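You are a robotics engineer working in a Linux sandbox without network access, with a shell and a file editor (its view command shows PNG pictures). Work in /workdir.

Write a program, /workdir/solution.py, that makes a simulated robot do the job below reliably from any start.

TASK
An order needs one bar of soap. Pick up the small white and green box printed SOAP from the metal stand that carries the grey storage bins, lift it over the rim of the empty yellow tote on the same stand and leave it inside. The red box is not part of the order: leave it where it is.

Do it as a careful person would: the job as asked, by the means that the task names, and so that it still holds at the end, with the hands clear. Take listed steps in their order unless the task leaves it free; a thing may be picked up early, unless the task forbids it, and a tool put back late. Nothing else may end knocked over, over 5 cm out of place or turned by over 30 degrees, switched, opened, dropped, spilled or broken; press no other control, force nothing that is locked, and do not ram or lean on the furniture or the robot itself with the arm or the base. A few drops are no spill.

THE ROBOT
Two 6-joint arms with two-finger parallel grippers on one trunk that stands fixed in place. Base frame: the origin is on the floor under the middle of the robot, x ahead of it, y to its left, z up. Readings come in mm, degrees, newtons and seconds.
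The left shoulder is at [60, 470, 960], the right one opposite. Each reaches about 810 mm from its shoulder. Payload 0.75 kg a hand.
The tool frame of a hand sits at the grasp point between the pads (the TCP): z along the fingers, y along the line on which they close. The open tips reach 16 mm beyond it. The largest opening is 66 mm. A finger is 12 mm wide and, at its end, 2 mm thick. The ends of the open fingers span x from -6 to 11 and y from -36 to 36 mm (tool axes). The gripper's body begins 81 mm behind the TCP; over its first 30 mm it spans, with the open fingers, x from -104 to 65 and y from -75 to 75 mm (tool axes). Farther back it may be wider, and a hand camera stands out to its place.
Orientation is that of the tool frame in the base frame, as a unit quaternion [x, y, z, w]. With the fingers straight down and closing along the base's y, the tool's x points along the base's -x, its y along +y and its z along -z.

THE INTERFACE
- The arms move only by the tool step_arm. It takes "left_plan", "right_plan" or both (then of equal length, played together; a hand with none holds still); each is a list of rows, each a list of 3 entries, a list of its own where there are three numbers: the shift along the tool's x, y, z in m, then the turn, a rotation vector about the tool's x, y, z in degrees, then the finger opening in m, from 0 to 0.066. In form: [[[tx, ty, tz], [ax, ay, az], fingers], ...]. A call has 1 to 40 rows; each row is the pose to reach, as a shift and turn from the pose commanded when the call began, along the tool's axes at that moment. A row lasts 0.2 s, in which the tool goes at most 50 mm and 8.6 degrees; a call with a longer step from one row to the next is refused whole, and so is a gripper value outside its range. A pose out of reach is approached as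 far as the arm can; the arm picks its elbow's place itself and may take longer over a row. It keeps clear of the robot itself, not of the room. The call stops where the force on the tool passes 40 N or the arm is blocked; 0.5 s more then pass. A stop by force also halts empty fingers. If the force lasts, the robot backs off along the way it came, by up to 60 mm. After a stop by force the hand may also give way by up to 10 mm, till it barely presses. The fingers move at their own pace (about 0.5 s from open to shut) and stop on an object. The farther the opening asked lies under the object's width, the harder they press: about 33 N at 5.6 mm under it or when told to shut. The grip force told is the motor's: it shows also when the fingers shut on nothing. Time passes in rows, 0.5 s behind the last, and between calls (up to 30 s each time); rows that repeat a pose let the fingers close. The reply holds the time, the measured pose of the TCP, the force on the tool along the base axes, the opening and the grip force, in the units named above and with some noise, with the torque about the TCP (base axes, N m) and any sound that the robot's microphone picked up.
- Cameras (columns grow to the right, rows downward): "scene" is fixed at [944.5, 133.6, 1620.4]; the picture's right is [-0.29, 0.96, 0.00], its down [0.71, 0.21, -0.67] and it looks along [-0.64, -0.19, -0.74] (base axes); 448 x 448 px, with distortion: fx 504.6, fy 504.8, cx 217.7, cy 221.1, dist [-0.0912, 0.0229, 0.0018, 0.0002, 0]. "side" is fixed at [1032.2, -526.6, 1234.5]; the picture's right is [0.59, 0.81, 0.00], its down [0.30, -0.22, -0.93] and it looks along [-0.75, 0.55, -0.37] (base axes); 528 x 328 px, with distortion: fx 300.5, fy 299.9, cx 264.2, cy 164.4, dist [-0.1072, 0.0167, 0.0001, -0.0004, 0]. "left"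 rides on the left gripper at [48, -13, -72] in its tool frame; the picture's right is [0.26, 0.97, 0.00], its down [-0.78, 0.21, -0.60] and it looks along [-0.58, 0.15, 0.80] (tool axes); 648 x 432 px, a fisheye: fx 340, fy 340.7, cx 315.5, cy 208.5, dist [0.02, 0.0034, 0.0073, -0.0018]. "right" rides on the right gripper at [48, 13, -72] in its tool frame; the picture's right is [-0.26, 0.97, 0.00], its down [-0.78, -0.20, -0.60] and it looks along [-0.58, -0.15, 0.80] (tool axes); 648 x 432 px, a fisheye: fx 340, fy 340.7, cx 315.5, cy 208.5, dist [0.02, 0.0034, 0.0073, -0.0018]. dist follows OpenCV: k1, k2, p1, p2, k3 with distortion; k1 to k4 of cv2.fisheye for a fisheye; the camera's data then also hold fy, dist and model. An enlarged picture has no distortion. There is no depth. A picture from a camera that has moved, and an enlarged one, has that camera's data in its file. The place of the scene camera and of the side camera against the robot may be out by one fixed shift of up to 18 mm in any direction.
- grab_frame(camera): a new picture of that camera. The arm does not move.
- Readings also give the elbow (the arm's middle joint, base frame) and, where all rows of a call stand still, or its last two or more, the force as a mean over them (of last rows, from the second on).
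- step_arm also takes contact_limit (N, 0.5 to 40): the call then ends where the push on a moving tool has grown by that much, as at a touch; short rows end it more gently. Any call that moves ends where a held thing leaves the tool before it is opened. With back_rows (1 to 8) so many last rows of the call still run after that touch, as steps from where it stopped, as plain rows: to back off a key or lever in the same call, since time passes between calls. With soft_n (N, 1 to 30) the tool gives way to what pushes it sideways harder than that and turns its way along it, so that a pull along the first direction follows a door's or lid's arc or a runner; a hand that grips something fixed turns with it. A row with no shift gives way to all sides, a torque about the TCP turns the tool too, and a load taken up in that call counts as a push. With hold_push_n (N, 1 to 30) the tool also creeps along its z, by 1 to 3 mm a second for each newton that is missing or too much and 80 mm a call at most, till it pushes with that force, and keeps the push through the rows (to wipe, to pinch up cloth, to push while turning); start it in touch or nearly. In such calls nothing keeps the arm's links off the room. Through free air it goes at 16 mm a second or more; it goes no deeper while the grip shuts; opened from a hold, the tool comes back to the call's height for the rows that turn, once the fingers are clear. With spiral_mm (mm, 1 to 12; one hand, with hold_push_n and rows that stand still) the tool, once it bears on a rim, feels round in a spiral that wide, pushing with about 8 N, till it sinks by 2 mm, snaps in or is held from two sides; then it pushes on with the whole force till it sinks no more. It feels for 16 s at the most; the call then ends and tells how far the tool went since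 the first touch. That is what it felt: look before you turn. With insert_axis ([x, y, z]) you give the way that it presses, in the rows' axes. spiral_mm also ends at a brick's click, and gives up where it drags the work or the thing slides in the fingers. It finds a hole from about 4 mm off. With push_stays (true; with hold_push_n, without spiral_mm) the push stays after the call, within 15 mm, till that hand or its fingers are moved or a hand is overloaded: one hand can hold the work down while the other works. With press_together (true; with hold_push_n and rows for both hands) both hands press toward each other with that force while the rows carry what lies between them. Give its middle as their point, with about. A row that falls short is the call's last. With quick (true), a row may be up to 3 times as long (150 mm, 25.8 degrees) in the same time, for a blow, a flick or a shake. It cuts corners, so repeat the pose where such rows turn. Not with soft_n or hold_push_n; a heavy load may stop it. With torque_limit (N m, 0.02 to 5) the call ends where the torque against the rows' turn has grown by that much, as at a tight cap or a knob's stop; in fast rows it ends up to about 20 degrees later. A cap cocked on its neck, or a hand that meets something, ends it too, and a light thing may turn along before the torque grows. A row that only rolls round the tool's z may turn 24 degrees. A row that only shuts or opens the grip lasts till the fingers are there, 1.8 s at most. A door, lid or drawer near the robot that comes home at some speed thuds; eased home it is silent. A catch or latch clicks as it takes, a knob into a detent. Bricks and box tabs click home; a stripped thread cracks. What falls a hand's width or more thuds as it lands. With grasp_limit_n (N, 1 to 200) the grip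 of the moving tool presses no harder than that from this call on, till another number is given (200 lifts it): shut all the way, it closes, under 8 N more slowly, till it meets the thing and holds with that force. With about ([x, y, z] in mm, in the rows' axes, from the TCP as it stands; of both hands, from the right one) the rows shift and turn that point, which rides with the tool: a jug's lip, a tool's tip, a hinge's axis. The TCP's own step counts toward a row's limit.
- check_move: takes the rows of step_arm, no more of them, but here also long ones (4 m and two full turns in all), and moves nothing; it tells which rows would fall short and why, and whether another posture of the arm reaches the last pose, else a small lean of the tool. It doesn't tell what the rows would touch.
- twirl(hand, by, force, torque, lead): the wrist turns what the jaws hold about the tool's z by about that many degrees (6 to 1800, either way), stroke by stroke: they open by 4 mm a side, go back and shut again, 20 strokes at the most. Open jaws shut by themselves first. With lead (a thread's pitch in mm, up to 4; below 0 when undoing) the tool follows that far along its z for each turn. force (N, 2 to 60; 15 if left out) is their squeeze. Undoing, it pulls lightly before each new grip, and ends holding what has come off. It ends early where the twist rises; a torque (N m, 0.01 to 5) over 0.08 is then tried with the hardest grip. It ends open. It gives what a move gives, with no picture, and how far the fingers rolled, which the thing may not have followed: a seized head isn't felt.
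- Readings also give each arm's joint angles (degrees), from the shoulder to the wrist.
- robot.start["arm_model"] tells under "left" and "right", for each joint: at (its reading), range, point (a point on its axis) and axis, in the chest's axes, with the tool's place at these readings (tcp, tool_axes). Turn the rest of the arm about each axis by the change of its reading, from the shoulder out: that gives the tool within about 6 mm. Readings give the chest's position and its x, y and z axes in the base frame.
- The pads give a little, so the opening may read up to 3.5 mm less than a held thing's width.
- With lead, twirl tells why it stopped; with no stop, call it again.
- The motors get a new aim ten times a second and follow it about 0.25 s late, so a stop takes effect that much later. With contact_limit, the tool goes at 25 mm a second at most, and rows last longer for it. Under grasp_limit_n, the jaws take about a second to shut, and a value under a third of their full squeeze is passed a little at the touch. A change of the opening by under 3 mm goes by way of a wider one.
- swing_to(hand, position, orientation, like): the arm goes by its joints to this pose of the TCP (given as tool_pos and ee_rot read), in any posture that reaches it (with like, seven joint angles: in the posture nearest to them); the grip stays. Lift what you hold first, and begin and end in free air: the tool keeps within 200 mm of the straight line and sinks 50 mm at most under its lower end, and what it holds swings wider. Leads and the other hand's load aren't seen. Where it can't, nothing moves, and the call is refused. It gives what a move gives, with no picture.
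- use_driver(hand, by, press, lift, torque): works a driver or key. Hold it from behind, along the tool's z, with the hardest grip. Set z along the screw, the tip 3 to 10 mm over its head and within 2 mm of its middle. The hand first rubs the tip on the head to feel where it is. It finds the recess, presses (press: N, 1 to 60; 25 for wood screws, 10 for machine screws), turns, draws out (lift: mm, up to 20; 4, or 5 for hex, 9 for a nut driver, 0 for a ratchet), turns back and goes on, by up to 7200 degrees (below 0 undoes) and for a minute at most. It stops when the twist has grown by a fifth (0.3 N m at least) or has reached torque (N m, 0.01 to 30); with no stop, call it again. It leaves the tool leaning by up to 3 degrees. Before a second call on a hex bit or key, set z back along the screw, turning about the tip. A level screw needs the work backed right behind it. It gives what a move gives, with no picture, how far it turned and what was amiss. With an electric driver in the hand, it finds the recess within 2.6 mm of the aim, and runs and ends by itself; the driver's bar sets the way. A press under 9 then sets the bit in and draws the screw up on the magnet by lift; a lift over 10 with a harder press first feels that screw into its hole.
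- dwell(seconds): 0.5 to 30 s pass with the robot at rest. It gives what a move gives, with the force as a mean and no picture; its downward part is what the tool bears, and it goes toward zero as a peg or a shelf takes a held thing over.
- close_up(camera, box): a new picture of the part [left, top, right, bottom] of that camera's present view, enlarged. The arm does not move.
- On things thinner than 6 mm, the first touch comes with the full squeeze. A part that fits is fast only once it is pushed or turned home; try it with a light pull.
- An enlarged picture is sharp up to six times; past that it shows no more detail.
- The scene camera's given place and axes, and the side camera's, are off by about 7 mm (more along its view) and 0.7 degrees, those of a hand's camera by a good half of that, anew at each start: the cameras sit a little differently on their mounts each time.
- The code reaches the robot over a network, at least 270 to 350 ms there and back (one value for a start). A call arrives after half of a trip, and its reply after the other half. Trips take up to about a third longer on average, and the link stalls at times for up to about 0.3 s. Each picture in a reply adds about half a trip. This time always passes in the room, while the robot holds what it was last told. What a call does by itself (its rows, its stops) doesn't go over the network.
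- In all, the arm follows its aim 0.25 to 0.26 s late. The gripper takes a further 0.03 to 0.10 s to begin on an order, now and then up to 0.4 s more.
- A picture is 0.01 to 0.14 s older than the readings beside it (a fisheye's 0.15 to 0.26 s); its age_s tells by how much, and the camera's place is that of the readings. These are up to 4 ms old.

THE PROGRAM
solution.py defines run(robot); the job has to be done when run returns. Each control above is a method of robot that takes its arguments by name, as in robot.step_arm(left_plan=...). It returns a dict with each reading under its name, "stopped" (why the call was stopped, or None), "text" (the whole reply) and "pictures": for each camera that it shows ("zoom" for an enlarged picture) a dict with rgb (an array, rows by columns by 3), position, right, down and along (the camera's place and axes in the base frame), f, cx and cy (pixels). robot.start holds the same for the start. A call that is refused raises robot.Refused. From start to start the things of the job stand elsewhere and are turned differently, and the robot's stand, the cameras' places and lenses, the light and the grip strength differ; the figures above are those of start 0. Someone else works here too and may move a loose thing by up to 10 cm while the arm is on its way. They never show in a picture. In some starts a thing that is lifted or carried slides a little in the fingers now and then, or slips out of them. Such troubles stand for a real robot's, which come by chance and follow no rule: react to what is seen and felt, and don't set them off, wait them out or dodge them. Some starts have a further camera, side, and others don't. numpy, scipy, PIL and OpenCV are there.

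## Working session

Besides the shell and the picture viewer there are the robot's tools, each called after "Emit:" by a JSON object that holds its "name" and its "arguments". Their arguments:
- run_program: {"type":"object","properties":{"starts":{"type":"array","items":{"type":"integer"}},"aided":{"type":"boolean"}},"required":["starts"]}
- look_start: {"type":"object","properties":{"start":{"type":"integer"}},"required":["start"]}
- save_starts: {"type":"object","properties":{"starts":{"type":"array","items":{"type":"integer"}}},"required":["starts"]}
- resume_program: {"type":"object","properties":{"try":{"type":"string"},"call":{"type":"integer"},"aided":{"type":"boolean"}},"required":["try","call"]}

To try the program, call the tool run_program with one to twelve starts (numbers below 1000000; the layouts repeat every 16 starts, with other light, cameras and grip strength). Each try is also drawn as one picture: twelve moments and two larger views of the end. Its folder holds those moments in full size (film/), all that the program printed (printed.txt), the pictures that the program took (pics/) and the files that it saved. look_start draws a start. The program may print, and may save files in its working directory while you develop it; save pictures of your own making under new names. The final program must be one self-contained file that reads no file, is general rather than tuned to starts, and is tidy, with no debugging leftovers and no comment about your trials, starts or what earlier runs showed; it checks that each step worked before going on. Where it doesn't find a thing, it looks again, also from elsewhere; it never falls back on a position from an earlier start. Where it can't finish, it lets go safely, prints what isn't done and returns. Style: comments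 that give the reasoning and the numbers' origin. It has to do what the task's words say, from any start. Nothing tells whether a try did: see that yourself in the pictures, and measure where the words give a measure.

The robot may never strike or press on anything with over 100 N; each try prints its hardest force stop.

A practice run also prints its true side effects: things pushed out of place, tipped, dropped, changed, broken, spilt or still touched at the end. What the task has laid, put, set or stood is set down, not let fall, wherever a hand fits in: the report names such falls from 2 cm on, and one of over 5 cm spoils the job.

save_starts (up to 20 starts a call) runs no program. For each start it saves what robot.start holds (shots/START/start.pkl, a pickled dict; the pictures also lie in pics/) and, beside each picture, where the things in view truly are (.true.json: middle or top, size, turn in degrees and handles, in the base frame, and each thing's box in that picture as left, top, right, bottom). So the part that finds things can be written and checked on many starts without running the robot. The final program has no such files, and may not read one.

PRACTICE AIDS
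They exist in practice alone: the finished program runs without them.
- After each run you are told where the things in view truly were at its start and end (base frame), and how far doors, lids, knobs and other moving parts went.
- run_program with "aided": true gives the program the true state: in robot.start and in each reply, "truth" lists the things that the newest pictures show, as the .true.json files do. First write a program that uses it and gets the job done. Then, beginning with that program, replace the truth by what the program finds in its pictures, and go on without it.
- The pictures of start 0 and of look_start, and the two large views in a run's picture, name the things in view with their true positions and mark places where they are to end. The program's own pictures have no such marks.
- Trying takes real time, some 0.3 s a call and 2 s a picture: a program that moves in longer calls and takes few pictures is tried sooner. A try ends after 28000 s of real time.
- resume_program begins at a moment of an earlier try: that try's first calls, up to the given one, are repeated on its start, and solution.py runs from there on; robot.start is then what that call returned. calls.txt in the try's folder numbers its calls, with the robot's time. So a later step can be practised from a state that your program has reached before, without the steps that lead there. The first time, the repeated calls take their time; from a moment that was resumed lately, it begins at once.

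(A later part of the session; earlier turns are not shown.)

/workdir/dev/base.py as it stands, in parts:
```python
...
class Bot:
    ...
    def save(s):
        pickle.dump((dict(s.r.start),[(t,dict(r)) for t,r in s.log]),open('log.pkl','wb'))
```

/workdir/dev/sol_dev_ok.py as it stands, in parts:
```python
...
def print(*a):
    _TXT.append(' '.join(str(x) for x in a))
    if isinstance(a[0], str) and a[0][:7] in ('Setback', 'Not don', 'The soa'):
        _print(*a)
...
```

View /workdir/runs/014_start555550/film.png

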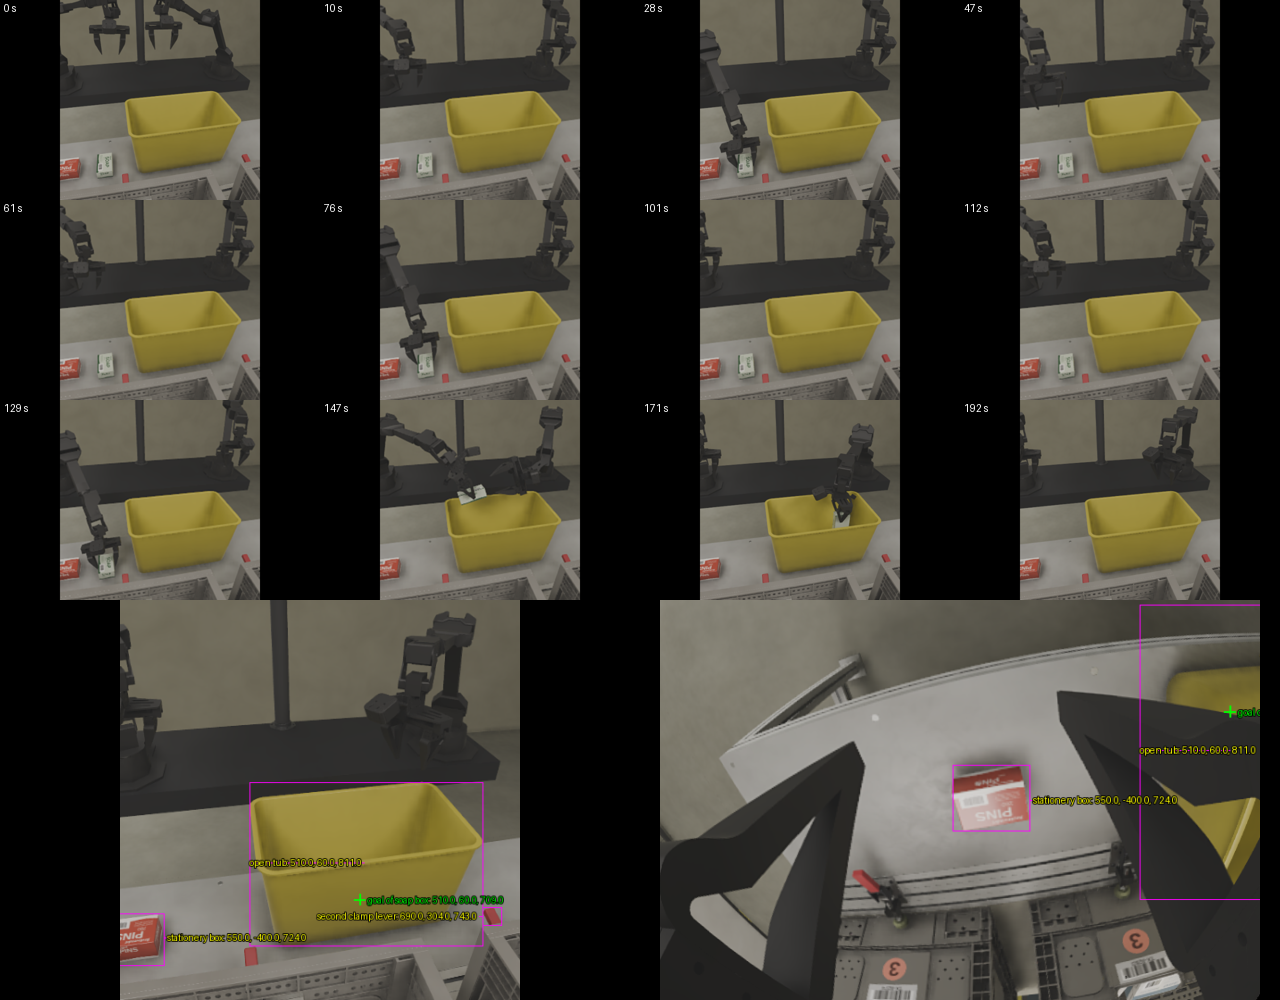

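```bash
cd /workdir; for d in runs/013_* runs/014_*; do cmp -s $d/solution.py solution.py || echo "differs: $d"; done; grep -l Setback runs/01[34]_*/printed.txt | xargs grep -c Setback; grep -nE "open\(|pickle|np\.load|imread|imwrite|truth|TODO|debug" solution.py; python3 -m pyflakes solution.py 2>&1 | head -5; grep -n "print(" solution.py; sed -n 1,70p runs/014_start555550/calls.txt | tr '\n' ';' | cut -c1-1600; ls runs/014_start555550/film
```

```text
runs/013_start202/printed.txt:1
runs/013_start207/printed.txt:1
runs/014_start555550/printed.txt:2
python3.13: No module named pyflakes
1126:            print("The soap is in the tote.")
1129:            print("Setback:", trouble)
1135:    print("Not done: the soap is not seen in the tote.")
1137:        print("It is still held, as there is no safe place to let go of it.")
1 0.2 s grab_frame;2 2.4 s step_arm;3 3.4 s step_arm;4 3.7 s grab_frame;5 4.3 s grab_frame;6 4.8 s grab_frame;7 7.7 s step_arm;8 9.6 s step_arm;9 9.8 s grab_frame;10 12.7 s grab_frame;11 15.2 s step_arm;12 15.5 s grab_frame;13 17.0 s step_arm;14 17.3 s grab_frame;15 18.6 s step_arm;16 18.9 s grab_frame;17 20.1 s step_arm;18 20.4 s grab_frame;19 21.6 s step_arm;20 21.9 s grab_frame;21 23.1 s step_arm;22 23.4 s grab_frame;23 24.6 s step_arm;24 25.6 s step_arm;25 27.7 s step_arm;26 28.0 s grab_frame;27 31.5 s step_arm;28 35.0 s step_arm;29 36.0 s step_arm;30 37.0 s step_arm;31 38.4 s step_arm;32 39.8 s step_arm;33 40.8 s step_arm;34 43.8 s step_arm;35 45.6 s step_arm;36 47.0 s step_arm;37 48.0 s step_arm;38 50.2 s step_arm;39 51.2 s step_arm;40 51.6 s grab_frame;41 54.6 s step_arm;42 55.0 s grab_frame;43 55.6 s grab_frame;44 56.0 s grab_frame;45 59.0 s step_arm;46 60.6 s step_arm;47 61.0 s grab_frame;48 63.9 s grab_frame;49 66.3 s step_arm;50 66.6 s grab_frame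;51 68.0 s step_arm;52 68.4 s grab_frame;53 69.7 s step_arm;54 70.0 s grab_frame;55 71.2 s step_arm;56 71.5 s grab_frame;57 72.7 s step_arm;58 73.0 s grab_frame;59 74.2 s step_arm;60 74.5 s grab_frame;61 75.7 s step_arm;62 76.8 s step_arm;63 78.3 s step_arm;64 78.6 s grab_frame;65 82.1 s step_arm;66 86.2 s step_arm;67 87.2 s step_arm;68 88.2 s step_arm;69 89.6 s step_arm;70 91.0 s step_arm;
00_0s.png
01_10s.png
02_28s.png
03_47s.png
04_61s.png
05_76s.png
06_101s.png
07_112s.png
08_129s.png
09_147s.png
10_171s.png
11_192s.png
```

```bash
cd /workdir; cat > dev/endsheet.py <<'EOF'
import glob
from PIL import Image, ImageDraw
runs = sorted(glob.glob('runs/01[34]_*'))
W, H = 324, 216
sheet = Image.new('RGB', (W * 5, H * 5))
for i, d in enumerate(runs):
    last = sorted(glob.glob(d + '/pics/*.png') + glob.glob(d + '/pics/*.jpg'))[-1]
    im = Image.open(last).convert('RGB').resize((W, H))
    ImageDraw.Draw(im).text((4, 4), d.split('start')[1] + ' ' + last.split('/')[-1], fill=(255, 0, 255))
    sheet.paste(im, (i % 5 * W, i // 5 * H))
sheet.save('dev/endsheet_final.png')
print(len(runs))
EOF
python3 dev/endsheet.py
```

```text
24
```

View /workdir/dev/endsheet_final.png

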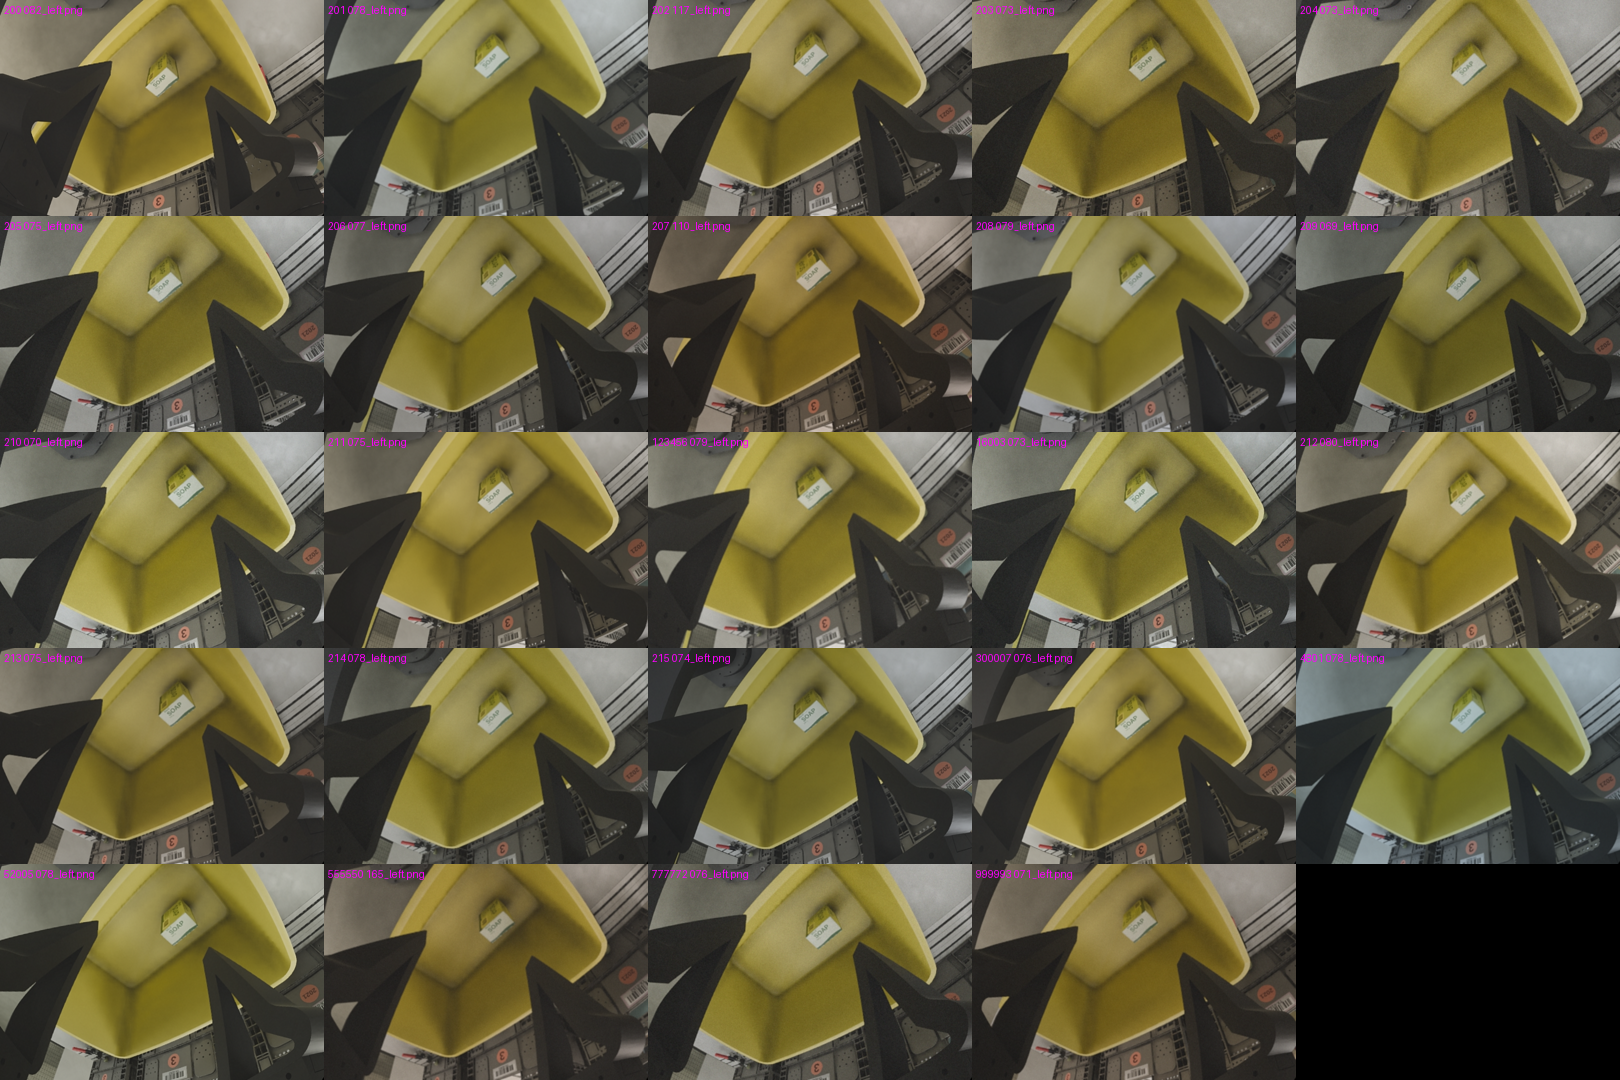

